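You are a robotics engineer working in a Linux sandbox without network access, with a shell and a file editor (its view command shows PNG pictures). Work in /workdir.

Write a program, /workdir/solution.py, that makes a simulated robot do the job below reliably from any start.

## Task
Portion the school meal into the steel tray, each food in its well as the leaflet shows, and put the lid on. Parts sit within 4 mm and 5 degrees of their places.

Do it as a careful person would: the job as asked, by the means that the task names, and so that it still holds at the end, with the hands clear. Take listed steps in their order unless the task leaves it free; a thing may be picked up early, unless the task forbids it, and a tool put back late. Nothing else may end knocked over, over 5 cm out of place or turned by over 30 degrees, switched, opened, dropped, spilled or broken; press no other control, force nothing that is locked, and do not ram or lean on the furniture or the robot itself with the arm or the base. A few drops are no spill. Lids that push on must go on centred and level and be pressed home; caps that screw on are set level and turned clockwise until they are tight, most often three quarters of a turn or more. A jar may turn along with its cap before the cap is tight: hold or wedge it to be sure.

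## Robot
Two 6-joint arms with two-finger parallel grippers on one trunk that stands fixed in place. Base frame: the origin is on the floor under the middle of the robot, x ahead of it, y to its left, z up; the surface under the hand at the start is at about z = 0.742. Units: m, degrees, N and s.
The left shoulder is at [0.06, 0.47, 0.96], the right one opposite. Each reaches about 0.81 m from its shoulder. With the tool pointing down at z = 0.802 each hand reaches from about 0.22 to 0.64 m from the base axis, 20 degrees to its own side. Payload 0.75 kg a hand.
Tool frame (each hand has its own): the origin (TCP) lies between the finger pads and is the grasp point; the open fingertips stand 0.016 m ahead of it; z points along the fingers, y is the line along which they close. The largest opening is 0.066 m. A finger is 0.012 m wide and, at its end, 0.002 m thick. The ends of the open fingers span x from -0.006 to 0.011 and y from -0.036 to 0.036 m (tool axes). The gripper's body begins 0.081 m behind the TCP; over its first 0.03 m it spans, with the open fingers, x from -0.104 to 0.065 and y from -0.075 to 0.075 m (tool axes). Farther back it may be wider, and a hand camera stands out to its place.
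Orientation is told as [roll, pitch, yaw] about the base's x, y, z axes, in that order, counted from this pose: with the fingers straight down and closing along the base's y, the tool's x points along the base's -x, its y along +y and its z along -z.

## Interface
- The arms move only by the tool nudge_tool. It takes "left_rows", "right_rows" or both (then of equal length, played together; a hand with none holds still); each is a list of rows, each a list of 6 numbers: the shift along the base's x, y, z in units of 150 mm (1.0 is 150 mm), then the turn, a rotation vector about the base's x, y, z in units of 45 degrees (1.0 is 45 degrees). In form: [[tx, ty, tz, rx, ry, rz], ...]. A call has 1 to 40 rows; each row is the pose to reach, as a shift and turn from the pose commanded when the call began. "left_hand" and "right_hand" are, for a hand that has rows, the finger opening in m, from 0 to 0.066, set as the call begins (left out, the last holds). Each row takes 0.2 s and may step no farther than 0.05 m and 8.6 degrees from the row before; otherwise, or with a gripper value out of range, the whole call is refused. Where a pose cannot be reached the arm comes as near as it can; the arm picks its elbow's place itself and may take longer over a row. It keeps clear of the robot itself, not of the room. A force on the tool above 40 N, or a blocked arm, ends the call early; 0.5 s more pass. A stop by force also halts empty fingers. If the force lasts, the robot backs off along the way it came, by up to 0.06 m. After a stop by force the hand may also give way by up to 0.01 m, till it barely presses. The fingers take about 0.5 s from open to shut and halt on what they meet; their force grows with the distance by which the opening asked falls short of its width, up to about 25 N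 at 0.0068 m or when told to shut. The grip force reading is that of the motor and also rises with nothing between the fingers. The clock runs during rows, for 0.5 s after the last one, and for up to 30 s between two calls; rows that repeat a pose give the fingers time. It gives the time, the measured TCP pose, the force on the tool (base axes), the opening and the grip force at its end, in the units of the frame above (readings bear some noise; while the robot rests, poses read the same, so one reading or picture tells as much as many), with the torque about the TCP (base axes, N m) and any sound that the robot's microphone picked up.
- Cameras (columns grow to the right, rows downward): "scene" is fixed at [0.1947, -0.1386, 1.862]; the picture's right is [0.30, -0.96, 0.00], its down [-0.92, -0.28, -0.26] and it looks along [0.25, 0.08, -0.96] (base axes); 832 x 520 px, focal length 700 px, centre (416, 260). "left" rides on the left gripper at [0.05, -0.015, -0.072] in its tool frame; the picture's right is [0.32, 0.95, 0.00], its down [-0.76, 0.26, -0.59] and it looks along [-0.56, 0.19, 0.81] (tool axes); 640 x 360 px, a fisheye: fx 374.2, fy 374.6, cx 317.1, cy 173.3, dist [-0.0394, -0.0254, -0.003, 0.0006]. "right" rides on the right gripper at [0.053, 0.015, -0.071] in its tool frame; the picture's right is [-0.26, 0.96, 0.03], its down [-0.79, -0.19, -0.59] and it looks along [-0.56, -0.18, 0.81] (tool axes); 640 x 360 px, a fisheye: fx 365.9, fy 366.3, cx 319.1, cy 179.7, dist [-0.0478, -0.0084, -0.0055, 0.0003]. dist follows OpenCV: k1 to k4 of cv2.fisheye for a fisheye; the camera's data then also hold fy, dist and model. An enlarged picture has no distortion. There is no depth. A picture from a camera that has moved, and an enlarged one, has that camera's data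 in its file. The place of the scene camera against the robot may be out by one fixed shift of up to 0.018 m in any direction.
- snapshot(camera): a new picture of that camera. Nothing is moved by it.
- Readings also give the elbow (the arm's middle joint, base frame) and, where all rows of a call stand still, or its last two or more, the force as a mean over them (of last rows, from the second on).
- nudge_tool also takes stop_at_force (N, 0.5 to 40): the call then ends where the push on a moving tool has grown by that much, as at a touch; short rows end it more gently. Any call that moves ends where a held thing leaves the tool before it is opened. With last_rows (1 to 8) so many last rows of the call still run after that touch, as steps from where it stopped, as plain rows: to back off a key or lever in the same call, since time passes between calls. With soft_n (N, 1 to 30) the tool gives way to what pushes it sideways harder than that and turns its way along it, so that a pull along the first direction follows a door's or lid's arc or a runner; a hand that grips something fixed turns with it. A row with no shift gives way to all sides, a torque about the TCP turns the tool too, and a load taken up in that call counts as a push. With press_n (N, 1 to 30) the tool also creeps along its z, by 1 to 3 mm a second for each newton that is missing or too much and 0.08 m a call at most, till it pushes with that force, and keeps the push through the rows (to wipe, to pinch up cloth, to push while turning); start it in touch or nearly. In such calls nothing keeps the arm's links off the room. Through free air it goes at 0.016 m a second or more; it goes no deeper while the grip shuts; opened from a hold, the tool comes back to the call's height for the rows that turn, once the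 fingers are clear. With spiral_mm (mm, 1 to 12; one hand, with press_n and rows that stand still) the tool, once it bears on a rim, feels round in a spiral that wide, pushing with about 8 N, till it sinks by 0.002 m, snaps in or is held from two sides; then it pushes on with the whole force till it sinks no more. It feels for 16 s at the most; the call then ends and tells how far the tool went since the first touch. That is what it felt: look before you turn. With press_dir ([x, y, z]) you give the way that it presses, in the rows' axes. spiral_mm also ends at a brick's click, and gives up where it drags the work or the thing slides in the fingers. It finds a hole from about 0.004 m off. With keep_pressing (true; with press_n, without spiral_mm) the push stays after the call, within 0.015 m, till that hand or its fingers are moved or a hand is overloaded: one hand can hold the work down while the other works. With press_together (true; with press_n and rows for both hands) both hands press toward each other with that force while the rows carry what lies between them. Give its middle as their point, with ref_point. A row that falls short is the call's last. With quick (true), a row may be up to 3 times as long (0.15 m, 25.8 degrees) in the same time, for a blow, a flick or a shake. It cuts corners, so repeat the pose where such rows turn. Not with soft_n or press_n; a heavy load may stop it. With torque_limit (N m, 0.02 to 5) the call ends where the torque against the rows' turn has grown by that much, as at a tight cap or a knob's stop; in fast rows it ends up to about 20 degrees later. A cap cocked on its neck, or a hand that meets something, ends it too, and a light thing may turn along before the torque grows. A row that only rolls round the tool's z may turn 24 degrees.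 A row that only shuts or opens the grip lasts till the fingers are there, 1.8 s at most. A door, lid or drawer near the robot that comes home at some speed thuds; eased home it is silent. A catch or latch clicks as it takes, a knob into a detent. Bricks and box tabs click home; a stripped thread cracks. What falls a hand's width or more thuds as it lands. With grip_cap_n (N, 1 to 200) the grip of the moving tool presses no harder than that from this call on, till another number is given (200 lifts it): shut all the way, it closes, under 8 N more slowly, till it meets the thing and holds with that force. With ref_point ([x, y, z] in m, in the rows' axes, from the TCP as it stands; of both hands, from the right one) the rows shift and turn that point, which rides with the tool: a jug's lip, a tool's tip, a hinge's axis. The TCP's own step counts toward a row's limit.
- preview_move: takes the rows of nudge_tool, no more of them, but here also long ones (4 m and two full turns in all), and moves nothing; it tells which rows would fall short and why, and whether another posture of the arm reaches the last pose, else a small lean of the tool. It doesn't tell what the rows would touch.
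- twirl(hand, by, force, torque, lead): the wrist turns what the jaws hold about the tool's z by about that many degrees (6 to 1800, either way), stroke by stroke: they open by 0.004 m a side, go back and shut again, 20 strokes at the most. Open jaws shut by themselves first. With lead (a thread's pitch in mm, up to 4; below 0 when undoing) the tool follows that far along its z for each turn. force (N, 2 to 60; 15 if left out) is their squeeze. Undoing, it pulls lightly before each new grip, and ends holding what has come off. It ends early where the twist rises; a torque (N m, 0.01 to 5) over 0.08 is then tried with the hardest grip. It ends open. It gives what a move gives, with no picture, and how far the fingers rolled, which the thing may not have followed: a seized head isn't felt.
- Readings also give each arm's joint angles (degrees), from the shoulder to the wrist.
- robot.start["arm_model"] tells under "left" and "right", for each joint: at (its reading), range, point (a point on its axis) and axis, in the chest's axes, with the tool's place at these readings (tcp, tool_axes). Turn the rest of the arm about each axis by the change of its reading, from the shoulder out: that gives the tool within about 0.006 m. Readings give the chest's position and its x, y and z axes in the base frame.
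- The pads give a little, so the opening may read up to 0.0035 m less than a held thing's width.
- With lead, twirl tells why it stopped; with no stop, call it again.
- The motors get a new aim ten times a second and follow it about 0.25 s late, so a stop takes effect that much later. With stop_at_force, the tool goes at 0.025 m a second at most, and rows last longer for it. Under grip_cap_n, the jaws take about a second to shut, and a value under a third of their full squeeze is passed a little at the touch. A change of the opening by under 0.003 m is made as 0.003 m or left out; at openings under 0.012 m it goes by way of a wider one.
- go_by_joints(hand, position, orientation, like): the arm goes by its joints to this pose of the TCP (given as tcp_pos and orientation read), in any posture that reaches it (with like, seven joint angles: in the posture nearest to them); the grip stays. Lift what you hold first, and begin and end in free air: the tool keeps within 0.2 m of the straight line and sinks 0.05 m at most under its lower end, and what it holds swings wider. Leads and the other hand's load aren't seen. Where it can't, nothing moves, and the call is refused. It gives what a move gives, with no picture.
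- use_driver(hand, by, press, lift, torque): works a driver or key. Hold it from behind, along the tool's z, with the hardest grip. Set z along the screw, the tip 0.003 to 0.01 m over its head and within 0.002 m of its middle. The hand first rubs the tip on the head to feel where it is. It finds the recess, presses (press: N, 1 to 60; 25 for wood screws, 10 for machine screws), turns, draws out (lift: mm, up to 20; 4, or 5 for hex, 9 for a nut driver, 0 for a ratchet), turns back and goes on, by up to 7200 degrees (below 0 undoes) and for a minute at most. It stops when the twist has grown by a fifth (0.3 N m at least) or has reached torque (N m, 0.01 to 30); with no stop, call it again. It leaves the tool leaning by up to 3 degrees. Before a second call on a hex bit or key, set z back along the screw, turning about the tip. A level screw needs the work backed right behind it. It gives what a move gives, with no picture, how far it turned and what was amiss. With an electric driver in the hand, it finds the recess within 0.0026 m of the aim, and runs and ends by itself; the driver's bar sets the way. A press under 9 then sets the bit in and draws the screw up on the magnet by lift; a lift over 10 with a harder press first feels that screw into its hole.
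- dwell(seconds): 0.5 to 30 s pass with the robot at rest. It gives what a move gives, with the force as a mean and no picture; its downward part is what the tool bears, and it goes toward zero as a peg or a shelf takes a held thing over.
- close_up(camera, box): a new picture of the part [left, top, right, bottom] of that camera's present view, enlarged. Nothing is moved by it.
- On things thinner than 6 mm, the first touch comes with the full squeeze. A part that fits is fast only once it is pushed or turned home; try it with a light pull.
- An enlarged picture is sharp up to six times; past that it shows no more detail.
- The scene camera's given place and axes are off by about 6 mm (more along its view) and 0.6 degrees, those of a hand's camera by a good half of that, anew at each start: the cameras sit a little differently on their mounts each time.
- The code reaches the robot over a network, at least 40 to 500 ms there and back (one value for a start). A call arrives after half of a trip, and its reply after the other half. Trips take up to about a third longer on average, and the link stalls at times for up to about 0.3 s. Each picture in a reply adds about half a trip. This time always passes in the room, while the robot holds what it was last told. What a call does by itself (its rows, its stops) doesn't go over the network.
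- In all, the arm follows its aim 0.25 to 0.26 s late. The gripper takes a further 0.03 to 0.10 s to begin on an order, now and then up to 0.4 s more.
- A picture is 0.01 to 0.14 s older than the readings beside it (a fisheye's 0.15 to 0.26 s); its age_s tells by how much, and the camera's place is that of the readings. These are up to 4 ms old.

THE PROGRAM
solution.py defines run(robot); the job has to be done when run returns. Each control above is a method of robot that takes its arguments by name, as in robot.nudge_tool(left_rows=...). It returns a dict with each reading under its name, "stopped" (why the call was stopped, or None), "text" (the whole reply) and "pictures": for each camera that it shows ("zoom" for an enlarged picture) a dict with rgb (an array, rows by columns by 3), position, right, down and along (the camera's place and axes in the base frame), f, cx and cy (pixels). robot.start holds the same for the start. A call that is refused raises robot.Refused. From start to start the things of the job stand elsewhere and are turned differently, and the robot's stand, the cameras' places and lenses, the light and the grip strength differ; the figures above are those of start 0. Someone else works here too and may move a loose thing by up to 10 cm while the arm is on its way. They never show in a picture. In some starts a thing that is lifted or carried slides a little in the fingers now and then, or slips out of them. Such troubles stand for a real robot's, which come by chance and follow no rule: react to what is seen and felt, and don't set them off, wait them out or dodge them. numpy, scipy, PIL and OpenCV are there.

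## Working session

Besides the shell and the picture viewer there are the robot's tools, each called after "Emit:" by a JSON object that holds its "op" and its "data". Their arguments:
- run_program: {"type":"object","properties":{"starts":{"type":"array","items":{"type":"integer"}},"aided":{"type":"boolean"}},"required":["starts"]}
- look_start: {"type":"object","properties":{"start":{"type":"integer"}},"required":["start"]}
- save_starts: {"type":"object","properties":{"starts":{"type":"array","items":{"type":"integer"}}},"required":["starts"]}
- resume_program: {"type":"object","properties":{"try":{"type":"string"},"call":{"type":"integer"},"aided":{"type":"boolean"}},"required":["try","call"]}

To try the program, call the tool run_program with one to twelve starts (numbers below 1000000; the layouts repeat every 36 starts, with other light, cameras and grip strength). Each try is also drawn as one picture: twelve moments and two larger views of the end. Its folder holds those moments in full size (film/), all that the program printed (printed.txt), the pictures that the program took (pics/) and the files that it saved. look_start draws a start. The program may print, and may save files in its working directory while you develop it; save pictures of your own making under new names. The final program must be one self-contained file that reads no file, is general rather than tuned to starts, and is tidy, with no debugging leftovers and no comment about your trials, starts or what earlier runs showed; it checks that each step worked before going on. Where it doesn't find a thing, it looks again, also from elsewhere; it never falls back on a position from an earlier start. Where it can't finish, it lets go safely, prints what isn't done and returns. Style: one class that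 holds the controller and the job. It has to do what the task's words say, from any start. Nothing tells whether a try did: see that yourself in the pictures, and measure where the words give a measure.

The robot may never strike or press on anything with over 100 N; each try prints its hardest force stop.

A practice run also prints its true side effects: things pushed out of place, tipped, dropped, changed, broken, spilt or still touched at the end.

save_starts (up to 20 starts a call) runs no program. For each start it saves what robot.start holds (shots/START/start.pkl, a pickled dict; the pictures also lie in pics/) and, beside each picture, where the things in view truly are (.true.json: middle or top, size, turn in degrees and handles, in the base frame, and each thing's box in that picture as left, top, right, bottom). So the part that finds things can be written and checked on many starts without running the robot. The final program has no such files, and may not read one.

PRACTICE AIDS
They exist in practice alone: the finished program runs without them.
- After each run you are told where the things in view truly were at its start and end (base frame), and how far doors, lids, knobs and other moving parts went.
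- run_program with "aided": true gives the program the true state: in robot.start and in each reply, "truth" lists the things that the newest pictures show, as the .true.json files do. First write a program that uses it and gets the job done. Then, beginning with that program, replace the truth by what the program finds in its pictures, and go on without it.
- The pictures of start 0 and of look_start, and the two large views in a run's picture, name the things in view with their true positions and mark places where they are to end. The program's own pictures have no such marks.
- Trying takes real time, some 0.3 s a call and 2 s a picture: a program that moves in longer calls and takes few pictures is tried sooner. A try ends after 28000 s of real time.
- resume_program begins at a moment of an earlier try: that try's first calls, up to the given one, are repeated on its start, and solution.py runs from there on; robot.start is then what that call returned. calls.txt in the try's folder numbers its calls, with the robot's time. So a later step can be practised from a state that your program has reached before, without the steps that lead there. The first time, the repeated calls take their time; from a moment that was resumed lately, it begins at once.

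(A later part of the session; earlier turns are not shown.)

```bash
cd /workdir && cat src/d_class.py
```

```text
class MealPacker:
    """Controller and job. A step that can't be done raises RuntimeError."""

    def __init__(self, robot):
        self.robot = robot
        self.reading = robot.start
        self.errors = np.zeros(len(ERROR_SIZE))
        self.aim = {hand: self.read_tcp(hand) for hand in HANDS}
        self.bias = {hand: np.zeros(6) for hand in HANDS}
        self.mount = {hand: inv(self.aim[hand]) @ self.stated_pose(robot.start['pictures'][hand])
                      for hand in HANDS}
        self.gain = {camera: np.ones(3) for camera in HANDS + ('scene',)}
        self.tray = self.pan = self.pan_home = self.lid = None
        self.table = self.table_top = self.ground = self.charts = self.skyline = None
        self.foods = []

    # -------------------------------------------------------------------------------- moving

    def read_tcp(self, hand):
        spin = Rotation.from_euler('xyz', self.reading[hand + '_orientation'], degrees=True)
        return frame(self.reading[hand + '_tcp_pos'], spin) @ TOOL_DOWN

    def flipped(self, hand):
        return self.reading[hand + '_joint angles'][5] < 0

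    def joints(self, hand):
        return inverse(hand, self.read_tcp(hand), self.flipped(hand))

    def gap(self, hand):
        return self.reading[hand + '_finger_gap']

    def arm_errors(self, hand):
        """Joint offsets, base shift and camera displacement of an arm."""
        first = HANDS.index(hand) * len(ARM_ERRORS)
        return np.split(self.errors[first:first + len(ARM_ERRORS)], [6, 9])

    def pose(self, hand, joints=None):
        """Where the hand truly is, now or at these joint readings."""
        offsets, base, _ = self.arm_errors(hand)
        joints = self.joints(hand) if joints is None else joints
        return shift(*base) @ forward(hand, joints + offsets) @ TIP

    def joints_for(self, hand, pose, flipped=False):
        offsets, base, _ = self.arm_errors(hand)
        return inverse(hand, shift(*-base) @ pose @ inv(TIP), flipped, 0.6035) - offsets

    def jump(self, hand, joints):
        """Goes to a posture by the joints, after which the commanded pose is known exactly."""
        tcp = forward(hand, joints)
        angles = Rotation.from_matrix((tcp @ TOOL_DOWN)[:3, :3]).as_euler('xyz', degrees=True)
        self.reading = self.robot.go_by_joints(
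            hand=hand, position=tcp[:3, 3].tolist(), orientation=angles.tolist(),
            like=np.insert(joints, 2, 0).tolist())
        self.aim[hand] = tcp

    def send(self, hand, aims, opening=None, hold=0, **options):
        """Commands these TCP poses in turn and holds the last for so many rows."""
        path, last = [], self.aim[hand]
        for aim in aims:
            step = difference(last, aim)
            path += between(last, aim, int(max(norm(step[:3]) / 0.048, norm(step[3:]) / 8.2)) + 1)
            last = aim
        path += [last] * hold
        if opening is not None:
            options[hand + '_hand'] = float(np.clip(opening, 0, WIDE))
        for first in range(0, len(path), 40):
            part = path[first:first + 40]
            rows = [difference(self.aim[hand], p) / np.repeat([0.15, 45], 3) for p in part]
            options[hand + '_rows'] = np.array(rows).tolist()
            self.reading = self.robot.nudge_tool(**options)
            self.aim[hand] = part[-1]
            if self.reading['stopped'] or 'out of reach' in self.reading['text']:
                self.aim[hand] = self.read_tcp(hand)
                raise RuntimeError(self.reading['stopped'] or f'the {hand} arm fell short')

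    def swing(self, hand, joints, **options):
        """Moves through free air, all joints turning evenly."""
        start = inverse(hand, self.aim[hand], self.flipped(hand))
        end = joints + joint_lag(joints)[0] + self.bias[hand]
        poses = forward(hand, np.linspace(start, end, 21))
        steps = np.array([difference(a, b) for a, b in zip(poses, poses[1:])])
        longest = max(norm(steps[:, :3], axis=1).max() / 0.046, norm(steps[:, 3:], axis=1).max() / 8)
        self.send(hand, forward(hand, np.linspace(start, end, int(20 * longest) + 2)[1:]), **options)

    def track(self, hand, goals, step):
        """Joint angles along straight lines through the goals; None if the arm can't follow them."""
        poses = [self.pose(hand)]
        for goal in goals:
            change = difference(poses[-1], goal)
            count = int(max(norm(change[:3]), norm(change[3:]) / 300) / step) + 1
            poses += between(poses[-1], goal, count)
        path = self.joints_for(hand, np.array(poses), self.flipped(hand))
        steady = np.abs(np.diff(path, axis=0)).max() < 40
        return path if steady and in_range(path, -JOINT_RESERVE).all() else None

    def glide(self, hand, *goals, step=0.012, hold=1, **options):
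        """Moves in straight lines through the goals, leading each joint by its lag."""
        path = self.track(hand, goals, step)
        if path is None:
            raise RuntimeError(f'the {hand} arm has no way to its goal')
        sag, friction = joint_lag(path[0])
        lead = inverse(hand, self.aim[hand], self.flipped(hand)) - path[0] - sag - self.bias[hand]
        side, aims = np.clip(lead / friction, -1, 1), []
        for before, joints in zip(path, path[1:]):
            side = np.clip(side + (joints - before) / 0.06, -1, 1)
            sag, friction = joint_lag(joints)
            aims.append(joints + sag + self.bias[hand] + side * friction)
        self.send(hand, forward(hand, np.array(aims)), hold=hold, **options)

    def settle(self, hand, goal, within=0.001, tries=5, **options):
        """Glides to a pose in free air and corrects till the readings agree with it."""
        for _ in range(tries):
            self.glide(hand, goal, hold=2, **options)
            error = difference(self.pose(hand), goal)
            error = max(norm(error[:3]), norm(error[3:]) / 600)
            if error > 0.02:
                raise RuntimeError(f'the {hand} hand did not arrive')
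            miss = self.joints_for(hand, goal, self.flipped(hand)) - self.joints(hand)
            self.bias[hand] = np.clip(self.bias[hand] + 0.35 * np.clip(miss, -1, 1), -2, 2)
            if error < within:
                break

    def arch(self, hand, end, load=None, margin=0.018, straight=False):
        """Poses that lead over everything on the map to a posture, or to just above it."""
        start = self.joints(hand)
        count = int(np.abs(end - start) @ [0.3, 0.2, 0.2, 0.1, 0.1, 0.13]) + 2
        if straight:
            poses = np.array([self.pose(hand)] + between(self.pose(hand), self.pose(hand, end), count))
        else:
            poses = self.pose(hand, np.linspace(start, end, count))
        points = carry(poses, np.vstack([hand_points(WIDE)] + ([underside(load)] if load else [])))
        below = self.skyline[cells(points)] / 1000
        heights = poses[:, 2, 3] + np.maximum(below + margin - points[..., 2], 0).max(1)
        poses[:, 2, 3] = np.minimum(np.maximum.accumulate(heights),
                                    np.maximum.accumulate(heights[::-1])[::-1])
        return poses

    def travel(self, hand, goal, load=None, margin=0.018, flipped=False, **options):
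        """Goes over everything on the map to a pose, or to the lowest clear place above it.

        load is the held thing, with its pose in the hand's frame. Where the wrist can't turn on
        the way, it is turned high above the table."""
        end = self.joints_for(hand, goal, flipped)
        poses = self.arch(hand, end, load, margin)
        if flipped != self.flipped(hand) or self.track(hand, poses, 0.035) is None:
            self.glide(hand, *self.arch(hand, np.r_[ALOFT[:3], self.joints(hand)[3:]], load), step=0.035)
            if flipped != self.flipped(hand):
                side = np.array([1, 1, 1, 1, -1, 1])
                self.swing(hand, ALOFT if flipped else ALOFT * side)
                self.jump(hand, ALOFT * side if flipped else ALOFT)
            self.swing(hand, np.r_[ALOFT[:3], end[3:]], hold=1)
            poses = self.arch(hand, end, load, margin)
        self.glide(hand, *poses, step=0.035, hold=3, **options)

    def set_fingers(self, hand, opening, hold=3, **options):
        self.send(hand, [], opening, hold, **options)

    def touch(self, hand, points, depth):
        """Presses the fingertips on a level surface, at the first handy one of these points.

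        depth is how far the command is to lie under the surface; gives the surface's height."""
        spot, yaw, lean = grid(range(len(points)), np.arange(0, 360, 15), np.arange(-42, 43, 6))
        poses = level(*points[spot].T, yaw) @ TOOL_DOWN @ turn('y', lean)
        cost = self.effort(hand, shift(z=0.012) @ poses, WIDE) + (lean / 6) ** 2 + spot / 20
        if not np.isfinite(cost.min()):
            raise RuntimeError(f'the {hand} hand does not reach what it is to press on')
        pose = poses[cost.argmin()]
        self.travel(hand, pose, opening=WIDE)
        self.settle(hand, shift(z=0.014) @ pose, 0.002)
        for lowered in depth + np.arange(0, 0.02, 0.003):
            self.glide(hand, shift(z=-lowered) @ pose, step=0.003, hold=2)
            if self.pose(hand)[2, 3] - pose[2, 3] + lowered > depth:
                return carry(self.pose(hand), hand_points(WIDE))[:, 2].min()
        raise RuntimeError(f'the {hand} hand found nothing to press on')

    def park(self, hand):
        if np.abs(self.joints(hand) - PARKED).max() > 5:
            self.travel(hand, self.pose(hand, PARKED), margin=0.04)

    # ------------------------------------------------------------------------------- cameras

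    @staticmethod
    def stated_pose(picture):
        axes = np.c_[picture['right'], picture['down'], picture['along']]
        return frame(picture['position'], Rotation.from_matrix(axes))

    def camera_on_hand(self, hand):
        return inv(TIP) @ displaced(self.mount[hand], self.arm_errors(hand)[2])

    def camera_pose(self, view):
        if view.camera == 'scene':
            return displaced(view.stated, self.errors[-6:])
        return self.pose(view.camera, view.joints) @ self.camera_on_hand(view.camera)

    def limbs(self, hand):
        """Convex bodies round the fingers, gripper, forearm and upper arm."""
        points = hand_points(self.gap(hand))
        fingers = (points[:, 2] > -0.08) & (np.abs(points[:, 0]) < 0.04)
        cube = np.transpose(grid(*[(-0.04, 0.04)] * 3))
        wrist, elbow = wrist_of(self.pose(hand)) + cube, self.reading[hand + '_elbow'] + cube
        return [carry(self.pose(hand), points[fingers]), carry(self.pose(hand), points[~fingers]),
                np.r_[wrist, elbow], np.r_[elbow, SHOULDER[hand] + cube]]

    def picture(self, camera, middle, half):
        """An enlarged picture of a window that is given in tangents from the camera's axis."""
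        lens = self.robot.start['pictures'][camera]
        size = np.array(np.shape(lens['rgb'])[1::-1])
        aspect = size[1] / size[0] if camera == 'scene' else 0.02
        corners = np.array(middle) + np.outer([-half, half], [1, aspect])
        if camera != 'scene':
            tangent = norm(corners, axis=1, keepdims=True)
            corners *= np.arctan(tangent) / tangent
        box = np.sort([lens['cx'], lens['cy']] + lens['f'] * corners, 0)
        extent = np.clip(box[1] - box[0], 24, size)
        first = np.clip(box.mean(0) - extent / 2, 0, size - extent)
        reply = self.robot.close_up(camera=camera, box=[int(b) for b in (*first, *first + extent)])
        shot = reply['pictures']['zoom']
        view = SimpleNamespace(camera=camera, raw=np.asarray(shot['rgb'], np.uint8),
                               stated=self.stated_pose(shot), focal=shot['f'],
                               centre=np.array([shot['cx'], shot['cy']]) - 0.5)
        if camera == 'scene':
            view.limbs = self.limbs('left') + self.limbs('right')
        else:
            view.opening = self.gap(camera)
            view.joints = inverse(camera, view.stated @ inv(self.mount[camera]),
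                                  self.flipped(camera))
        return self.develop(view)

    def develop(self, view):
        """Gives a picture its true pose and colours, and a mask that leaves the robot out."""
        view.pose = self.camera_pose(view)
        view.rgb = (view.raw * self.gain[view.camera]).astype(np.float32)
        view.mask = np.ones(view.raw.shape[:2], np.uint8)
        if view.camera == 'scene':
            for limb in view.limbs:
                blank_out(view, limb)
        else:
            view.hand_pose = self.pose(view.camera, view.joints)
            for side in (-1, 1):
                finger = finger_points(view.opening, side, (0, 0.07, 0.085))
                blank_out(view, carry(view.hand_pose, finger))
            view.mask = cv2.erode(view.mask, np.ones((3, 3)), iterations=int(view.focal / 70))
        return view

    def look(self, camera, target, radius):
        """A picture centred on a point, showing about that radius round it."""
        if camera == 'scene':
            eye = displaced(self.stated_pose(self.robot.start['pictures'][camera]), self.errors[-6:])
        else:
            eye = self.pose(camera) @ self.camera_on_hand(camera)
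        local = carry(inv(eye), np.array([target]))[0]
        return self.picture(camera, local[:2] / local[2],
                            min(radius / local[2] * (1.6 if camera == 'scene' else 1.1), 1.2))

    def viewpoint(self, hand, target, distance, unlike=None):
        """Joint angles that show a point to the hand's camera, beside the fingers and from above."""
        bearing = np.degrees(np.arctan2(*(target - SHOULDER[hand])[1::-1]))
        slant, yaw = grid((0, 12, 24, 36, 48), np.arange(-180, 180, 15))
        poses = (level(*target, bearing) @ turn('y', -slant) @ level(0, 0, distance, yaw)
                 @ TOOL_DOWN @ turn('y', 6) @ shift(*-self.camera_on_hand(hand)[:3, 3]))
        joints = self.joints_for(hand, poses)
        cost = slant + 0.1 * np.abs(joints[:, 3]) + 0.03 * np.abs(joints[:, 5])
        cost += 0.05 * np.abs(joints - self.joints(hand)).max(1)
        if unlike is not None:
            cost += 40 * (np.abs(joints[:, 5] - unlike[5]) < 70)
        usable = (in_range(joints, 3) & (joints[:, 2] > 29) & (joints[:, 4] > 15)
                  & (np.abs(joints[:, 3]) < 100))
        if not usable.any():
            raise RuntimeError(f'the {hand} hand finds no place to look from')
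        return joints[np.argmin(np.where(usable, cost, np.inf))]

    def overlook(self, hand, target, radius, distance=0.36, unlike=None):
        self.park(OTHER[hand])
        self.travel(hand, self.pose(hand, self.viewpoint(hand, target, distance, unlike)), margin=0.04)
        return self.look(hand, target, radius)

    def inspect(self, hand, target, radius):
        """Two pictures from above with the hand turned between them, and one by the scene camera."""
        first = self.overlook(hand, target, radius)
        second = self.overlook(hand, target, radius, unlike=first.joints)
        self.park(hand)
        return [first, second, self.look('scene', target, radius)]

    def scene_pictures(self):
        """The scene camera's whole view, in four enlarged quarters."""
        lens = self.robot.start['pictures']['scene']
        field = np.array([lens['cx'], lens['cy']]) / lens['f']
        return [self.picture('scene', field * quarter, 0.55 * field[0])
                for quarter in product((-0.45, 0.45), repeat=2)]

    # --------------------------------------------------------------------------- calibration

    def calibrate(self):
        """Finds the errors of arms and cameras from features that many pictures have in common."""
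        for hand in HANDS:
            self.jump(hand, self.joints(hand))
            self.swing(hand, PARKED)
        views = self.scene_pictures()
        for hand in HANDS:
            for joints in CALIBRATION_POSTURES:
                self.swing(hand, joints, hold=3, opening=WIDE)
                views.append(self.picture(hand, (0, -0.3), 1.1))
            self.swing(hand, PARKED)
        matches = self.match_features(views)
        for scale in (0.1, 0.05, 0.03, 0.02, 0.01, 0.006, 0.004, 0.003, 0.002, 0.002, 0.002):
            now, miss, slopes = self.errors, self.ray_misses(views, matches), []
            for nudge in np.diag(ERROR_SIZE):
                self.errors = now + 0.01 * nudge
                slopes.append((self.ray_misses(views, matches) - miss) / 0.01)
            weighted = np.array(slopes) / (2 * scale * (1 + (miss / scale) ** 2)) ** 2
            step = np.linalg.solve(weighted @ np.transpose(slopes) + np.eye(len(now)),
                                   weighted @ miss + now / ERROR_SIZE)
            self.errors = now - step * ERROR_SIZE
        if np.sum(np.abs(self.ray_misses(views, matches)) < 0.002) < 300:
            raise RuntimeError('the cameras could not be calibrated')
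        self.balance_colours(views)
        return views

    def balance_colours(self, views):
        """Makes the fingers grey in the hands' pictures, and the scene's colours agree with these."""
        for hand in HANDS:
            fingers = np.vstack([v.raw[v.mask == 0][::20] for v in views if v.camera == hand]) + 1.0
            self.gain[hand] = 1 / np.median(fingers / fingers.mean(1, keepdims=True), 0)
        self.gain['scene'] = np.ones(3)
        plan = plan_view([self.develop(view) for view in views], *WORK_AREA, 0.01)
        tints, seen = [], True
        for cameras in (HANDS, ('scene',)):
            total = sum(rgb * trust[..., None] for (rgb, trust), view in zip(plan.layers, views)
                        if view.camera in cameras) + 1e-3
            tints.append(total / total.mean(2, keepdims=True))
            seen = seen & (total.min(2) > 10)
        self.gain['scene'] = np.median((tints[0] / tints[1])[seen], 0)
        for view in views:
            self.develop(view)

    @staticmethod
    def match_features(views):
        """Rows of two view numbers and the two rays under which they show the same feature."""
        sift = cv2.SIFT_create(1800, contrastThreshold=0.02, enable_precise_upscale=True)
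        found, matches = {}, []
        for i, view in enumerate(views):
            spots, codes = sift.detectAndCompute(cv2.cvtColor(view.raw, cv2.COLOR_RGB2GRAY),
                                                 view.mask)
            if len(spots) > 10:
                found[i] = (rays(view, np.array([spot.pt for spot in spots])),
                            np.sqrt(codes / codes.sum(1, keepdims=True)))
        for i, j in combinations(found, 2):
            if norm(views[i].pose[:3, 3] - views[j].pose[:3, 3]) < 0.03:
                continue
            distance = 1 - found[i][1] @ found[j][1].T
            nearest = distance.argmin(1)
            best, second = np.partition(distance, 1, axis=1)[:, :2].T
            good = (distance.argmin(0)[nearest] == np.arange(len(best))) & (best < 0.64 * second)
            matches.append(np.c_[np.tile([i, j], (good.sum(), 1)), found[i][0][good],
                                 found[j][0][nearest[good]]])
        return np.vstack(matches)

    def ray_misses(self, views, matches):
        """The angle, in radians, by which each pair of matched rays fails to meet."""
        poses = np.array([self.camera_pose(view) for view in views])
        first, second = poses[matches[:, :2].T.astype(int)]
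        a = np.einsum('nij,nj->ni', first[:, :3, :3], matches[:, 2:5])
        b = np.einsum('nij,nj->ni', second[:, :3, :3], matches[:, 5:8])
        baseline = second[:, :3, 3] - first[:, :3, 3]
        across_a, across_b = np.cross(baseline, a), np.cross(baseline, b)
        return np.sum(across_a * b, 1) / np.sqrt(np.sum(across_a ** 2 + across_b ** 2, 1))
```

```bash
cd /workdir && cat src/e_job.py src/h_run.py
```

```text
    # ------------------------------------------------------------------------- keeping track

    def chart(self, *left_out):
        """Maps all things but these."""
        things = [self.pan, self.tray] + sorted(self.foods + [self.lid], key=lambda t: t.pose[2, 3])
        chart = relief(self.ground.min(), [thing for thing in things if thing not in left_out])
        self.charts = [grown(np.maximum(chart, self.ground), margin) for margin in MARGINS]
        self.skyline = np.maximum(grown(chart, 18), grown(self.ground, -8))

    def find_vessels(self, views):
        """Finds lid, tray and pan anywhere on the table, and maps the table."""
        (x, y, z), half = WORK_AREA
        middle, unsure = np.array([x, y, self.table or z]), 0 if self.table else 0.01
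        lid = locate('lid', [1], views, middle + [0, 0, LID_FOOT], half, (unsure + 0.002, 0.03))
        pan = locate('pan', [0.95, 1.04], views, middle, half, (unsure, 0.04))
        tray = lid and locate('tray', [lid.scale], views, middle, half, (unsure, 0.02), [lid])
        if not (tray and pan):
            raise RuntimeError('tray, lid and pan were not all found')
        self.lid, self.pan, self.tray = lid, pan, tray
        self.table_top, self.ground = map_table(views, pan.pose[2, 3], [tray, pan, lid])
        self.chart()
        self.say('vessels', *[x for t in (tray, pan, lid) for x in (t.pose[2, 3], t.scale)]) #DEV

    def feel_table(self, hand):
        """The table's height, from a light touch near the tray."""
        middle = self.tray.pose[:3, 3]
        points = middle + np.transpose(grid(*[np.arange(-0.36, 0.37, 0.03)] * 2, [0]))
        bare = grown(self.table_top & (self.charts[-1] == self.ground.min()), -45)
        points = points[(bare[cells(points)] > 0) & (norm(points - SHOULDER[hand], axis=1) < 0.7)]
        height = self.touch(hand, points[np.argsort(norm(points - middle, axis=1))[:80]], 0.004)
        self.park(hand)
        return height

    def relocate(self, vessel, pose):
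        """Notes a vessel's new pose; the food in it has gone along."""
        for food in self.foods:
            if vessel is not self.lid and lies_in(food, vessel):
                food.pose = pose @ inv(vessel.pose) @ food.pose
        vessel.pose = pose
        self.chart()

    def confirm(self, vessel, view):
        """Makes sure that a vessel has not been moved; gives its pose as the picture shows it."""
        seen = fit(vessel, [view], (0.004, 0.004, 0, 0, 0, 1.5, 0), 0.008,
                   [self.lid] if vessel is self.tray else [])
        self.note(vessel, seen, view) #DEV
        if seen.match < 0.35 or norm(body(seen) - body(vessel), axis=1).mean() > 0.005:
            raise RuntimeError(f'the {vessel.kind} is no longer where it was')
        return seen.pose

    def refind(self, hand, vessel):
        """Measures a vessel afresh, near its last place or else anywhere; gives the pictures."""
        cover = [self.lid] if vessel is self.tray else []
        unsure = (0.003 if vessel is self.lid else 0, 0)
        for _ in range(3):
            views = self.inspect(hand, middle_of(vessel), 0.23)
            foot = vessel.pose[:3, 3]
            found = (locate(vessel.kind, [vessel.scale], views, foot, (0.3, 0.3), unsure, cover)
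                     or locate(vessel.kind, [vessel.scale], views + self.scene_pictures(),
                               (*WORK_AREA[0][:2], foot[2]), WORK_AREA[1], unsure, cover))
            if found:
                self.note(vessel, found, None) #DEV
                self.relocate(vessel, found.pose)
                if norm(found.pose[:3, 3] - foot) < 0.04:
                    return views
        raise RuntimeError(f'the {vessel.kind} was not found')

    def measure(self, food, views, reach=0.006, spread=(0.003, 0.003, 0.0005, 0, 0, 4, 0)):
        """A food as these pictures show it, near its last known pose."""
        def in_front(other, eye):
            return (norm(middle_of(other) - middle_of(food)) > 0.03
                    and norm(middle_of(other) - eye) < norm(middle_of(food) - eye))
        views = [without(view, [f for f in self.foods if in_front(f, view.pose[:3, 3])])
                 for view in views]
        seen = fit(food, views, np.multiply(spread, [1, 1, 1, 1, 1, PERIOD[food.kind] > 15, 1]), reach)
        self.note(food, seen, views) #DEV
        return seen

    def measure_served(self, foods, views):
        """Brings the poses of foods in the tray up to date, as far as they are in view."""
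        for food in foods:
            if not any(lies_in(f, food) and f.pose[2, 3] > food.pose[2, 3] for f in self.foods):
                seen = self.measure(food, views)
                if seen.match > 0.25:
                    food.pose = seen.pose
                elif seen.seen > 0.8:
                    self.foods.remove(food)

    def missing(self):
        kinds = Counter(kind for kind, *_ in MENU) - Counter(food.kind for food in self.foods)
        return list(kinds.elements())

    def survey(self):
        """Finds the vessels and all the food afresh."""
        self.foods = [food for food in self.foods if lies_in(food, self.tray)]
        self.refind('right', self.lid)
        views = self.refind('right', self.tray)
        self.measure_served(list(self.foods), views)
        views = self.refind('left', self.pan)
        self.foods += find_foods(self.missing(), self.tray.scale, views,
                                 self.pan.pose[:3, 3] + [0, 0, PAN_FLOOR], (0.19, 0.19), [np.eye(4)])
        self.chart()
        if self.missing():
            raise RuntimeError(f'not found: {", ".join(self.missing())}')

    # ----------------------------------------------------------------------- planning the food

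    def place_of(self, course):
        _, x, y, z = MENU[course]
        return self.tray.pose @ shift(*np.array([x, y, z + 1000 * WELL_FLOOR]) * self.tray.scale / 1000)

    def effort(self, hand, poses, openings, flipped=False):
        """The cost of each hand pose, by the arm's posture and by nearness to things on the map."""
        joints = self.joints_for(hand, poses, flipped)
        cost = stretch(hand, wrist_of(poses) - self.arm_errors(hand)[1]) + np.abs(joints[..., 5]) / 200
        able = np.isfinite(cost) & in_range(joints) & (np.abs(joints[..., 4]) > 10)
        cost[able] += crowding(self.charts, poses[able], np.broadcast_to(openings, able.shape)[able])
        return np.where(able, cost, np.inf)

    def transfers(self, hand, food, start, ends):
        """The best way to take a food from a pose to each of several others."""
        grips, widths, cost = food_grips(food)
        openings = widths + 0.005
        taking = cost[:, None] + self.effort(hand, start @ grips, openings)
        rows = np.argsort(taking.min(1))[:70]
        putting = self.effort(hand, np.array(ends)[:, None, None] @ grips[rows], openings[rows])
        ways = []
        for end, costs in zip(ends, putting + taking[rows].min(1)[:, None]):
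            row, last = np.unravel_index(costs.argmin(), costs.shape)
            grip = grips[rows[row], taking[rows[row]].argmin()]
            ways.append(SimpleNamespace(hand=hand, food=food, cost=costs.min(), grip=grip,
                                        width=widths[rows[row], 0],
                                        goal=end @ grips[rows[row], last] @ inv(grip)))
        return ways

    def free_places(self, food):
        """Poses on the pan's floor where a food has room."""
        x, y, yaw = grid(*[np.arange(-0.14, 0.14, 0.007)] * 2, np.arange(0, PERIOD[food.kind], 15))
        poses = self.pan.pose @ level(x, y, PAN_FLOOR, yaw)
        edge = carry(poses, 1.1 * carry(inv(food.pose), body(food))[::3])
        return poses[np.all(np.abs(self.charts[-2][cells(edge)] - 1000 * poses[0, 2, 3]) < 1.5, 1)]

    def plan_move(self, food, place):
        """The next transfer that brings a food to its place: directly, or to a spot in the pan
        from which the right hand can fetch it."""
        self.chart(food)
        ways = [self.transfers(hand, food, food.pose, [place])[0] for hand in HANDS]
        free = self.free_places(food)
        left, right = (norm(free[:, :2, 3] - SHOULDER[hand][:2], axis=1) for hand in HANDS)
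        for hand, remote in zip(HANDS, (np.maximum(left - 0.03, right), np.abs(right - 0.56))):
            if cheapest(ways).cost > (12 if hand == 'left' else AWKWARD):
                handiest = np.argsort(remote)[:40 * PERIOD[food.kind] // 15]
                stops = free[handiest[::max(PERIOD[food.kind] // 51, 1)]]
                for way, onward in zip(self.transfers(hand, food, food.pose, stops),
                                       self.transfers('right', food, place, stops)):
                    way.cost = (0.5 if hand == 'left' else 1) * way.cost + onward.cost + 12
                    ways.append(way)
        return cheapest(ways)

    def plan_room(self, wanted, place):
        """The transfer that best clears another food out of the way of one of those wanted."""
        foods, ways = self.foods, []
        for other in [food for food in foods if lies_in(food, self.pan)]:
            self.foods = [food for food in foods if food is not other]
            then = cheapest([self.plan_move(food, place) for food in wanted if food is not other])
            self.foods = foods
            if np.isfinite(then.cost):
                self.chart(other)
                ends = self.free_places(other)
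                room = np.min([norm((ends - pose)[:, :3, 3], axis=1) for pose in
                               [then.goal, other.pose] + [food.pose for food in foods]], 0)
                for way in self.transfers('left', other, other.pose, ends[np.argsort(-room)[:400:5]]):
                    way.cost = 0.3 * way.cost + then.cost + 15
                    ways.append(way)
        return cheapest(ways)

    # ------------------------------------------------------------------------ moving the food

    def gripped(self, hand, held, reach, spread):
        """A held food as the hand's camera shows it, with its pose in the hand's frame."""
        view = self.look(hand, (self.pose(hand) @ held.pose)[:3, 3] + [0, 0, 0.012], 0.07)
        seen = self.measure(thing_at(held.kind, view.hand_pose @ held.pose, held.scale), [view], reach,
                            spread)
        seen.pose = inv(view.hand_pose) @ seen.pose
        return seen

    def pick(self, way):
        """Grips a food; gives it with its pose in the hand's frame."""
        hand, food = way.hand, way.food
        self.chart()
        self.park(OTHER[hand])
        self.travel(hand, food.pose @ way.grip, opening=WIDE)
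        self.foods.remove(food)
        seen = self.measure(food, [self.look(hand, middle_of(food), 0.07)], 0.008)
        if seen.match < (0.25 if lies_in(food, self.tray) else 0.45):
            raise RuntimeError(f'the {food.kind} is no longer where it was')
        food.pose = seen.pose
        self.chart()
        grip = food.pose @ way.grip
        openings = np.minimum(way.width + np.array([0.014, 0.011, 0.008, 0.005]), WIDE)
        costs = np.minimum(crowding(self.charts, np.array([grip] * 4), openings), [400, 300, 200, 100])
        self.settle(hand, shift(z=self.pose(hand)[2, 3] - grip[2, 3] - 0.012) @ grip, 0.0015,
                    opening=openings[np.argmin(costs + [0, 3, 9, 25])])
        self.settle(hand, grip)
        self.set_fingers(hand, 0, hold=7, grip_cap_n=GENTLE)
        self.say('shut', way.width, self.gap(hand), self.reading[hand + '_grip_force'], difference(grip, self.pose(hand))) #DEV
        if abs(self.gap(hand) - way.width) > 0.01:
            raise RuntimeError(f'the {food.kind} is not between the fingers')
        held = thing_at(food.kind, inv(self.pose(hand)) @ food.pose, food.scale)
        held.pose = shift(y=-middle_of(held)[1]) @ held.pose
        seen = self.gripped(hand, held, 0.004, (0.001, 0.001, 0.0003, 0, 0, 2, 0))
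        return seen if seen.match > 0.4 else held

    def carry_over(self, hand, held, goal):
        """Brings a held food over its goal; gives its pose in the hand as it is there."""
        self.travel(hand, goal @ inv(held.pose), held)
        vessel = self.tray if lies_in(thing_at(held.kind, goal), self.tray) else self.pan
        self.confirm(vessel, self.look('scene', middle_of(vessel), 0.2))
        self.picture(hand, (0, -0.3), 1.1) #DEV
        for reach in (0.006, 0.02):
            seen = self.gripped(hand, held, reach, np.array([1, 1, 1, 700, 700, 1200, 0]) * reach / 3)
            if seen.match > 0.3 and self.gap(hand) > EMPTY:
                return seen
        raise RuntimeError(f'the {held.kind} has slipped')

    def set_down(self, hand, held, goal):
        """Lowers a held food onto its goal and leaves it there."""
        pose = shift(z=0.001) @ goal @ inv(held.pose)
        self.settle(hand, shift(z=self.pose(hand)[2, 3] - pose[2, 3] - 0.012) @ pose, 0.0015)
        self.settle(hand, shift(z=0.005) @ pose, 0.0008)
        self.gripped(hand, held, 0.004, (0.002, 0.002, 0.002, 1, 1, 2, 0)) #DEV
        self.glide(hand, pose, hold=2)
        self.say('down', difference(pose, self.pose(hand))) #DEV
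        self.set_fingers(hand, self.gap(hand) + 0.007)
        self.foods.append(thing_at(held.kind, goal, held.scale))
        self.chart()
        self.glide(hand, shift(z=0.055) @ pose)
        self.set_fingers(hand, WIDE)

    def transfer(self, way):
        """Moves a food as planned and sees how it lies; if that fails, it goes back where it was."""
        self.say('==', way.food.kind, way.hand, way.cost, 'lean %.0f' % np.degrees(np.arccos(-way.grip[2, 2]))) #DEV
        hand, held = way.hand, self.pick(way)
        try:
            self.set_down(hand, self.carry_over(hand, held, way.goal), way.goal)
        except RuntimeError:
            if EMPTY < self.gap(hand) < way.width + 0.002:
                self.travel(hand, way.food.pose @ inv(held.pose), held)
                self.set_down(hand, held, way.food.pose)
            raise
        food = self.foods[-1]
        views = [self.look(hand, middle_of(food), 0.08)]
        if lies_in(food, self.tray):
            views.append(self.overlook(hand, middle_of(self.tray), 0.2, 0.3))
            self.relocate(self.tray, self.confirm(self.tray, views[1]))
            near = [f for f in self.foods if norm(middle_of(f) - middle_of(food)) < 0.06]
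            self.measure_served(near, views)
        else:
            seen = self.measure(food, views)
            food.pose = seen.pose if seen.match > 0.45 else food.pose
        if self.missing():
            raise RuntimeError(f'the {self.missing()[0]} does not lie as it was put')

    # ------------------------------------------------------------------------------- the job

    def set_up(self):
        views = self.calibrate()
        self.find_vessels(views)
        self.table = self.feel_table('right')
        self.say('table', self.table, self.feel_table('left')) #DEV
        self.find_vessels(views)
        self.pan_home = self.pan.pose

    def serve(self, course):
        """Brings one food to its place, and sets it again while it lies there too inexactly."""
        limits = [0.9, 0.6, 0.7, 0.8, 0.9, 0.9]
        for _ in range(12):
            place = self.place_of(course)
            taken = [self.place_of(other) for other in range(len(MENU)) if other != course]
            wanted = [food for food in self.foods if food.kind == MENU[course][0]
                      and all(misfit(food, pose) > 2 for pose in taken)]
            wanted = [food for food in wanted if norm((food.pose - place)[:3, 3]) < 0.04] or wanted
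            if any(misfit(food, place) < limits[0] for food in wanted):
                return
            if len(limits) == 1:
                break
            way = cheapest([self.plan_move(food, place) for food in wanted])
            path = self.plan_pan(wanted) if way.cost > AWKWARD else None
            if path is not None:
                self.slide(self.pan, path)
                self.survey()
                continue
            if way.cost > AWKWARD:
                way = cheapest([way, self.plan_room(wanted, place)])
            if not np.isfinite(way.cost):
                raise RuntimeError(f'no way was found to serve the {MENU[course][0]}')
            self.transfer(way)
            if lies_in(self.foods[-1], self.tray):
                limits.pop(0)
        raise RuntimeError(f'the {MENU[course][0]} does not lie in its place')

    def portion(self):
        self.survey()
        for _ in range(3):
            path = self.plan_tray()
            if path is None:
                break
            self.slide(self.tray, path)
            self.refind('right', self.tray)
        for course in range(len(MENU)):
            self.serve(course)
        self.survey()
        for course in range(len(MENU)):
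            self.serve(course)
        while misfit(self.pan, self.pan_home) > 4:
            self.slide(self.pan, np.array(between(self.pan.pose, self.pan_home, 8)))
            self.refind('left', self.pan)

    def cover(self):
        views = self.refind('right', self.lid)
        if norm((self.lid.pose - self.tray.pose)[:2, 3]) > 0.08:
            self.refind('right', self.tray)
            way = self.way_under_lid(views)
            self.fetch_lid(way)
            self.lower_lid(way)
        self.press_lid()

    def withdraw(self):
        """Lets go and takes both hands away from the work."""
        for hand in HANDS:
            if self.skyline is not None and np.abs(self.joints(hand) - PARKED).max() > 5:
                self.set_fingers(hand, max(self.gap(hand) + 0.008, 0.035))
                self.park(hand)
                self.jump(hand, PARKED)

    def persist(self, step, tries):
        """Does a step, beginning it anew after any trouble; tells whether it got done."""
        for _ in range(tries):
            try:
                self.withdraw()
                step()
                return True
            except (RuntimeError, self.robot.Refused) as trouble:
                print(f'Trouble: {trouble}')
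        return False

    def run(self):
        steps = [(self.set_up, 3, 'finding the things'), (self.portion, 12, 'portioning the food'),
                 (self.cover, 5, 'putting the lid on')]
        while steps and self.persist(*steps[0][:2]):
            steps.pop(0)
        self.persist(self.withdraw, 2)
        print('Not done: ' + ', '.join(step[2] for step in steps) if steps else 'The meal is packed.')
```

```bash
cd /workdir && cat src/g_lid.py dev/x0.py dev/x5.py dev/x4.py dev/rec.py dev/off.py
```

```text
    # ------------------------------------------------------------------------------- the lid

    def seats(self):
        """The two poses in which the lid sits on the tray."""
        return self.tray.pose @ level(0, 0, (RIM - SKIRT) * self.tray.scale, np.array([0, 180]))

    def lid_ways(self):
        """The ways in which the right hand can take the lid and put it on, cheapest first."""
        grips = lid_grips(self.lid)
        taking = self.lid.pose @ np.array([[taking_lid(g, p) for p in TAKING] for g in grips])
        leaving = np.array([[leaving_lid(g, p) for p in LEAVING] for g in grips])
        self.chart(self.lid)
        costs = [[self.sequence_costs(taking, flipped)] for flipped in (False, True)]
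        for chart in self.charts:
            paint(chart, underside(self.lid, 0.85), int(1000 * (self.lid.pose[2, 3] + SKIRT)))
            paint(chart, underside(self.tray, 1.08), int(self.ground.min()))
        ways = []
        for flipped, seat in product((False, True), self.seats()):
            take, leave = costs[flipped][0], self.sequence_costs(seat @ leaving, flipped)
            for i in np.flatnonzero(np.isfinite(take.min(1) + leave.min(1))):
                first, last = taking[i, take[i].argmin(), -1], seat @ leaving[i, leave[i].argmin(), 0]
                joints = self.joints_for('right', shift(z=0.04) @ np.array([first] + between(first, last, 6)), flipped)
                turning = np.abs(np.diff(joints, axis=0)).max()
                if in_range(joints).all() and turning < 45:
                    ways.append(SimpleNamespace(
                        cost=grips[i].cost + take[i].min() + leave[i].min() + turning / 5, grip=grips[i],
                        seat=seat, flipped=flipped, taking=TAKING[take[i].argmin()],
                        leaving=LEAVING[leave[i].argmin()]))
        return sorted(ways, key=lambda way: way.cost)

    def sequence_costs(self, poses, flipped):
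        """The cost of each sequence of poses, by grip and pitch."""
        joints = self.joints_for('right', np.concatenate([poses, shift(z=0.05) @ poses], 2), flipped)
        steady = ((np.abs(np.diff(joints, axis=2)).max((2, 3)) < 60) & in_range(joints).all(2)
                  & (np.abs(joints[..., 4]).min(2) > 14))
        cost = self.effort('right', poses, WIDE, flipped).max(2) + [0, 5, 14]
        return np.where(steady, cost, np.inf)

    def way_under_lid(self, views):
        """Looks under the lid till it finds a place that its stand leaves free; the hand waits there."""
        plan_middle = [*self.lid.pose[:2, 3], self.tray.pose[2, 3]]
        strip = np.transpose(grid(np.linspace(0, BITE + 0.012, 15), np.linspace(-0.02, 0.02, 11), [0]))
        ways, views, last = self.lid_ways(), [without(view, [self.lid]) for view in views], None
        if not ways:
            raise RuntimeError('the lid is out of reach')
        for _ in range(8):
            plan = plan_view(views, plan_middle, (0.2, 0.2), 0.002)
            bare = np.max([np.where(trust > 0, likeness(rgb, 'table') > 0.5, -1)
                           for rgb, trust in plan.layers], 0)
            for way in ways:
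                points = carry(self.lid.pose @ way.grip.edge @ turn('z', way.grip.heading), strip)
                under = bare[tuple(((points - plan.points[0, 0])[:, :2] / plan.cell).astype(int).T)]
                way.risk = 300 * np.mean(under == 0) + 30 * np.mean(under < 0)
            way = min(ways, key=lambda way: way.cost + way.risk - 5 * (way is last))
            self.say('under', way.cost, way.risk, last and last.risk, way.grip.edge[:2, 3], way.grip.heading, way.grip.roll, way.flipped, way.taking, way.leaving) #DEV
            if way is last:
                return way
            before = self.lid.pose @ taking_lid(way.grip, way.taking)[0]
            self.chart()
            self.travel('right', before, flipped=way.flipped, opening=WIDE)
            self.settle('right', before, 0.002)
            self.say('before', difference(before, self.pose('right'))) #DEV
            views.append(without(self.picture('right', (0, -0.3), 1.1), [self.lid]))
            last = way
        raise RuntimeError('no free place was found under the lid')

    def lid_in_hand(self, held):
        """The held lid as the scene camera shows it, with its pose in the hand's frame."""
        lid = thing_at('lid', self.pose('right') @ held.pose, held.scale)
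        view = self.look('scene', middle_of(lid), 0.21)
        for reach in (0.015, 0.04):
            seen = fit(lid, [view], np.array([0.25, 0.35, 0.1, 45, 80, 140, 0]) * reach, reach)
            self.note(lid, seen, view) #DEV
            if seen.match > 0.45 and self.gap('right') > 0.002:
                return thing_at('lid', inv(self.pose('right')) @ seen.pose, seen.scale)
        raise RuntimeError('the lid has slipped')

    def carry_lid(self, held, goal):
        """Moves the hand that holds the lid straight on, till it is above a pose."""
        end = self.joints_for('right', goal, self.flipped('right'))
        self.glide('right', *self.arch('right', end, held, straight=True), step=0.02, hold=3)

    def fetch_lid(self, way):
        """Takes the lid and leans it on the tray's far rim; if that fails, it goes back on its stand."""
        before, under, bearing = self.lid.pose @ taking_lid(way.grip, way.taking)
        self.confirm(self.lid, self.look('scene', middle_of(self.lid), 0.21))
        self.glide('right', under, step=0.008)
        self.glide('right', bearing, step=0.005)
        self.set_fingers('right', 0, hold=7, grip_cap_n=7)
        self.set_fingers('right', 0, grip_cap_n=200)
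        self.say('shut', self.gap('right'), self.reading['right_grip_force'], difference(bearing, self.pose('right'))) #DEV
        held = thing_at('lid', inv(holding_lid(way.grip)), self.lid.scale)
        goal = shift(*OVERSHOOT * (way.seat @ way.grip.edge)[:3, 0]) @ way.seat @ hinged(way.grip, way.leaving)
        try:
            self.glide('right', shift(z=0.04) @ bearing, step=0.006, hold=2)
            held = self.lid_in_hand(held)
            self.confirm(self.tray, self.look('scene', middle_of(self.tray), 0.2))
            self.carry_lid(held, goal @ inv(held.pose))
            for _ in range(2):
                held = self.lid_in_hand(held)
                self.settle('right', shift(z=0.024) @ goal @ inv(held.pose), 0.0015, 3)
            self.glide('right', goal @ inv(held.pose), step=0.004)
        except RuntimeError:
            if self.gap('right') > 0.002:
                self.carry_lid(held, shift(z=0.04) @ bearing)
                self.glide('right', bearing, step=0.006)
                self.set_fingers('right', WIDE)
                self.glide('right', under, before, step=0.006)
            raise

    def lower_lid(self, way):
        """Draws the lid back till its skirt hooks on the far rim, and lets it down off the finger."""
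        _, lowered, clear = way.seat @ leaving_lid(way.grip, way.leaving)
        outward = -(way.seat @ way.grip.edge)[:3, 0]
        paint(self.ground, underside(self.lid, 0.9), int(1000 * (self.lid.pose[2, 3] + SKIRT)))
        self.lid.pose = way.seat
        self.chart()
        self.peek('down') #DEV
        self.set_fingers('right', 0.02)
        self.glide('right', shift(*(OVERSHOOT + 0.002) * outward) @ self.pose('right'), step=0.003)
        self.peek('hooked') #DEV
        self.set_fingers('right', WIDE, hold=4)
        self.glide('right', lowered, step=0.004)
        self.peek('low') #DEV
        for further in (0, 0.025, 0.05):
            self.glide('right', shift(*further * outward) @ clear, step=0.004, hold=2)
            seen = fit(self.lid, [self.look('scene', middle_of(self.lid), 0.23)],
                       (0.015, 0.015, 0.002, 0, 0, 3, 0), 0.035)
            self.note(self.lid, seen, None) #DEV
            self.lid.pose = seen.pose
            if (seen.pose - way.seat)[:3, 3] @ outward < further + 0.012:
                break
        self.peek('out') #DEV
        self.chart()

    def press_lid(self):
        """Presses the lid home; while it rides on the rim, it is rubbed round till it drops."""
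        top = shift(z=LID_HEIGHT * self.lid.scale)
        for radius in (0.004, 0.007, 0.011, 0.016, 0.016):
            self.refind('right', self.lid)
            seat = min(self.seats(), key=lambda pose: misfit(self.lid, pose))
            if misfit(self.lid, seat) > 20:
                break
            proud = self.touch('right', (self.lid.pose @ top)[None, :3, 3], 0.004) - (seat @ top)[2, 3]
            self.say('proud', proud, difference(seat, self.lid.pose), self.reading['right_contact_force']) #DEV
            if proud < 0.0017:
                self.glide('right', shift(z=-0.012) @ self.pose('right'), step=0.003, hold=3)
                self.say('pressed', self.reading['right_contact_force']) #DEV
                self.glide('right', shift(z=0.04) @ self.pose('right'))
                return
            change = difference(self.lid.pose, seat) * [1, 1, 0, 0, 0, 1] * (radius < 0.005)
            middle = shift(z=-0.007) @ displaced(self.pose('right'), change)
            turns = np.linspace(0, 4 * np.pi, 25)
            spiral = radius * np.minimum(turns / 6, 1) * np.array([np.cos(turns), np.sin(turns)])
            self.glide('right', shift(z=-0.006) @ self.pose('right'), *shift(*spiral) @ middle, middle,
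                       step=0.004)
            self.glide('right', shift(z=0.04) @ middle)
        raise RuntimeError('the lid does not sit on the tray')

class Base(MealPacker):
    NAMES={'tray':'school meal tray','lid':'school meal tray lid','pan':'serving pan','rice':'rice round','corn':'corn cob piece','tempeh':'tempeh block','melon':'watermelon piece','drumstick':'fried drumstick'}
    YAW0={'tray':90,'lid':90,'pan':90,'melon':90}
    extra=[];G=None;out=None
    def say(s,*a):
        f=lambda x:(np.round(x*[1e3,1e3,1e3,1,1,1],1).tolist() if x.shape==(6,) else x.round(4).tolist()) if isinstance(x,np.ndarray) else round(float(x),4) if isinstance(x,(float,np.floating)) else x
        s.out=s.out or open('say.txt','w');print(len(s.robot.log)-1,*map(f,a),file=s.out,flush=True)
    def true(s,t):
        for e in s.robot.log[::-1]:
            if e[0] in('close_up','snapshot','start'):
                c=[x for x in e[2].get('truth',[]) if x['name']==s.NAMES[t.kind]]
                return min(c,key=lambda x:norm(x['centre']-middle_of(t))) if c else None
    def tpose(s,t):
        x=s.true(t)
        return None if x is None else level(*x['centre'],x['yaw']+s.YAW0.get(t.kind,0))@shift(z=-half_size(t)[2]/2)
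    def note(s,guess,seen,view):
        s.extra.append((len(s.robot.log)-1,dict(vars(guess)),dict(vars(seen))))
        p=s.tpose(guess);e='-'
        if p is not None:
            if guess.kind=='tray' and view is None:s.G=shift(*(seen.pose-p)[:3,3])
            e=difference(seen.pose,p if s.G is None else s.G@p);e[5]=wrap(yaw_of(p)-yaw_of(seen.pose),PERIOD[guess.kind])*(PERIOD[guess.kind]>15);e[3:5]=s.true(guess)['tilt'],0
        s.say('  see',guess.kind,'m%.2f s%.2f'%(seen.match,seen.seen),difference(guess.pose,seen.pose),'err',e)
    def peek(s,tag):
        if 'truth' not in s.robot.start:return
        s.look('scene',middle_of(s.tray),.24);l,t=s.tpose(s.lid),s.tpose(s.tray)
        if l is None or t is None:return
        rel=difference(np.eye(4),inv(t)@l);rel[5]=wrap(rel[5],180);rel[3]=s.true(s.lid)['tilt']
        s.say(tag,rel,'tray',difference(s.tray.pose,s.G@t))
    def survey(s):
        s.say('survey');super().survey()
        if not hasattr(s,'saved'):s.saved=1;_pk.dump({k:v for k,v in vars(s).items() if k not in('robot','charts','skyline','extra','out')},open('world.pkl','wb'))
    def persist(s,step,tries):
        def f():
            try:step()
            except Exception as e:s.say('TROUBLE',repr(e),[(x.name,x.lineno) for x in _tb.extract_tb(e.__traceback__)][1:]);raise
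        return super().persist(f,tries)

class Dev(Base):pass

class Dev(Base):
    def serve(s,c):pass

import pickle as _pk, traceback as _tb
class Rec:
    def __init__(s,robot):
        s._r=robot;s.start=robot.start;s.Refused=robot.Refused;s.log=[('start',{},s._pack(robot.start))];s.last=robot.start;s.truth=robot.start.get('truth',[])
    def _pack(s,r):
        r=dict(r);r['pictures']={k:dict(c,rgb=cv2.imencode('.png',np.asarray(c['rgb']))[1]) for k,c in r.get('pictures',{}).items()};return r
    def __getattr__(s,n):
        def f(**kw):
            try:r=getattr(s._r,n)(**kw)
            except s.Refused as e:
                s.log.append((n,kw,str(e)));print('REFUSED',len(s.log)-1,n,e);raise
            s.log.append((n,kw,s._pack(r)));s.last=r
            if r.get('stopped'):print('STOP',len(s.log)-1,r['stopped'])
            return r
        return f
def run(robot):
    rec=Rec(robot);m=Dev(rec)
    try:m.run()
    except Exception:print(_tb.format_exc())
    finally:_pk.dump(dict(log=rec.log,errors=m.errors,extra=getattr(m,'extra',None)),open('log.pkl','wb'))
def thing(r,name,k=0):
    t=[x for x in r['truth'] if x['name']==name]
    return t[k] if len(t)>k else None
"""offline helpers: load(run dir) -> (packer with calibration, views, log)"""
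import sys,glob,pickle,time,os
os.chdir('/workdir')
exec(compile(''.join(open(f).read() for f in sorted(glob.glob('src/*.py'))),'/workdir/v/all.py','exec'))
open('v/all.py','w').write(''.join(open(f).read() for f in sorted(glob.glob('src/*.py'))))
np.set_printoptions(precision=2,suppress=True,linewidth=170)
def unpack(r):return dict(r,pictures={k:dict(c,rgb=cv2.imdecode(c['rgb'],1)) for k,c in r['pictures'].items()})
class Fake:
    Refused=KeyError
    def close_up(s,**kw):return s.next
def load(d,pick=None):
    D=pickle.load(open(d+'/log.pkl','rb'));L=D['log'];f=Fake();f.start=unpack(L[0][2]);m=MealPacker(f);m.say=m.note=lambda *a:None;m.errors=D['errors'];V=[];m.extra=D.get('extra')
    for i,(n,kw,r) in enumerate(L):
        if isinstance(r,str):continue
        if 'left_tcp_pos' in r:m.reading=r
        if n=='close_up' and (pick is None or pick(i,len(V))):
            f.next=unpack(r);v=m.picture(kw['camera'],(0,0.1),1);v.call=i;v.truth=r.get('truth');V.append(v)
    m.balance_colours(V[:24])
    return m,[m.develop(v) for v in V],L
def truths(L,name):
    for n,kw,r in L:
        t=[x for x in (r.get('truth',[]) if not isinstance(r,str) else []) if x['name']==name]
        if t:return t
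def show(ims,cols,H=None,f='v/a.png'):
    out=[]
    for i in ims:
        i=np.clip(i,0,255).astype(np.uint8);i=cv2.cvtColor(i,cv2.COLOR_GRAY2BGR if i.ndim==2 else cv2.COLOR_RGB2BGR)
        out.append(cv2.resize(i,(i.shape[1]*H//i.shape[0],H),interpolation=cv2.INTER_AREA) if H else i)
    rows=[np.hstack(out[i:i+cols]) for i in range(0,len(out),cols)];W=max(r.shape[1] for r in rows)
    cv2.imwrite(f,np.vstack([np.pad(r,((0,0),(0,W-r.shape[1]),(0,0))) for r in rows]))
def dots(im,uv,col=(255,0,255),r=1):
    for p in np.clip(np.reshape(uv,(-1,2)),-99,9999):cv2.circle(im,(int(round(p[0]*8)),int(round(p[1]*8))),int(r*8),col,-1,cv2.LINE_AA,3)
    return im
if os.path.exists('v/a.png'):os.remove('v/a.png')

NAMES={'tray':'school meal tray','lid':'school meal tray lid','pan':'serving pan','rice':'rice round','corn':'corn cob piece','tempeh':'tempeh block','melon':'watermelon piece','drumstick':'fried drumstick'}
YAW0={'tray':90,'lid':90,'pan':90,'melon':90}
def true_pose(kind,t):return level(*t['centre'][:2],t['foot_top_z'][0],t['yaw']+YAW0.get(kind,0))
def draw(v,things,im=None,col=(255,0,255)):
    im=np.ascontiguousarray(np.clip(v.rgb,0,255).astype(np.uint8)) if im is None else im
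    for t in things:dots(im,project(v,carry(t.pose,outline(v,t,0.004)[0]*t.scale)),col,.7)
    return im
def crop(v,p,r,n=300,things=()):
    z=p-v.pose[:3,3];d=norm(z);z=z/d;x=np.cross(v.pose[:3,1],z);x/=norm(x);y=np.cross(z,x)
    X,Y=np.meshgrid(np.linspace(-r,r,n),np.linspace(-r,r,n));im=v.rgb.clip(0,255).astype(np.uint8)
    im=np.ascontiguousarray(sample(im,project(v,p+X[...,None]*x+Y[...,None]*y)))
    P=np.eye(4);P[:3]=np.c_[x,y,z,v.pose[:3,3]];w=SimpleNamespace(pose=P,centre=np.full(2,n/2-.5),focal=d*n/2/r)
    for t,c in zip(things,[(255,0,255),(0,255,255),(255,255,0)]*5):draw(w,[t],im,c)
    return im
def loadx(d):
    m,V,L=load(d);C={v.call:v for v in V}
    return m,C,L,[(c,SimpleNamespace(**a),SimpleNamespace(**b)) for c,a,b in m.extra]
def replay(L):
    """per nudge: (call, hand, commanded joint path, measured joints, kw, reading)"""
    m=MealPacker.__new__(MealPacker);m.reading=L[0][2];aim={h:m.read_tcp(h) for h in HANDS};o=[]
    for i,(n,kw,r) in enumerate(L):
        if isinstance(r,str) or n not in('nudge_tool','go_by_joints'):continue
        m.reading=r
        if n=='go_by_joints':aim[kw['hand']]=frame(kw['position'],Rotation.from_euler('xyz',kw['orientation'],degrees=True))@TOOL_DOWN;continue
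        h='left' if 'left_rows' in kw else 'right';P=np.array([displaced(aim[h],np.array(x)*np.repeat([.15,45],3)) for x in kw[h+'_rows']]);aim[h]=P[-1]
        o.append((i,h,inverse(h,P,m.flipped(h)),m.joints(h),kw,r))
        if r['stopped']:aim[h]=m.read_tcp(h)
    return o
def slim(d):
    f=d+'/slim.pkl'
    if not os.path.exists(f):
        D=pickle.load(open(d+'/log.pkl','rb'))
        for e in D['log']:
            if not isinstance(e[2],str):
                for c in e[2]['pictures'].values():c['rgb']=None
        pickle.dump(D,open(f,'wb'))
    return pickle.load(open(f,'rb'))
```

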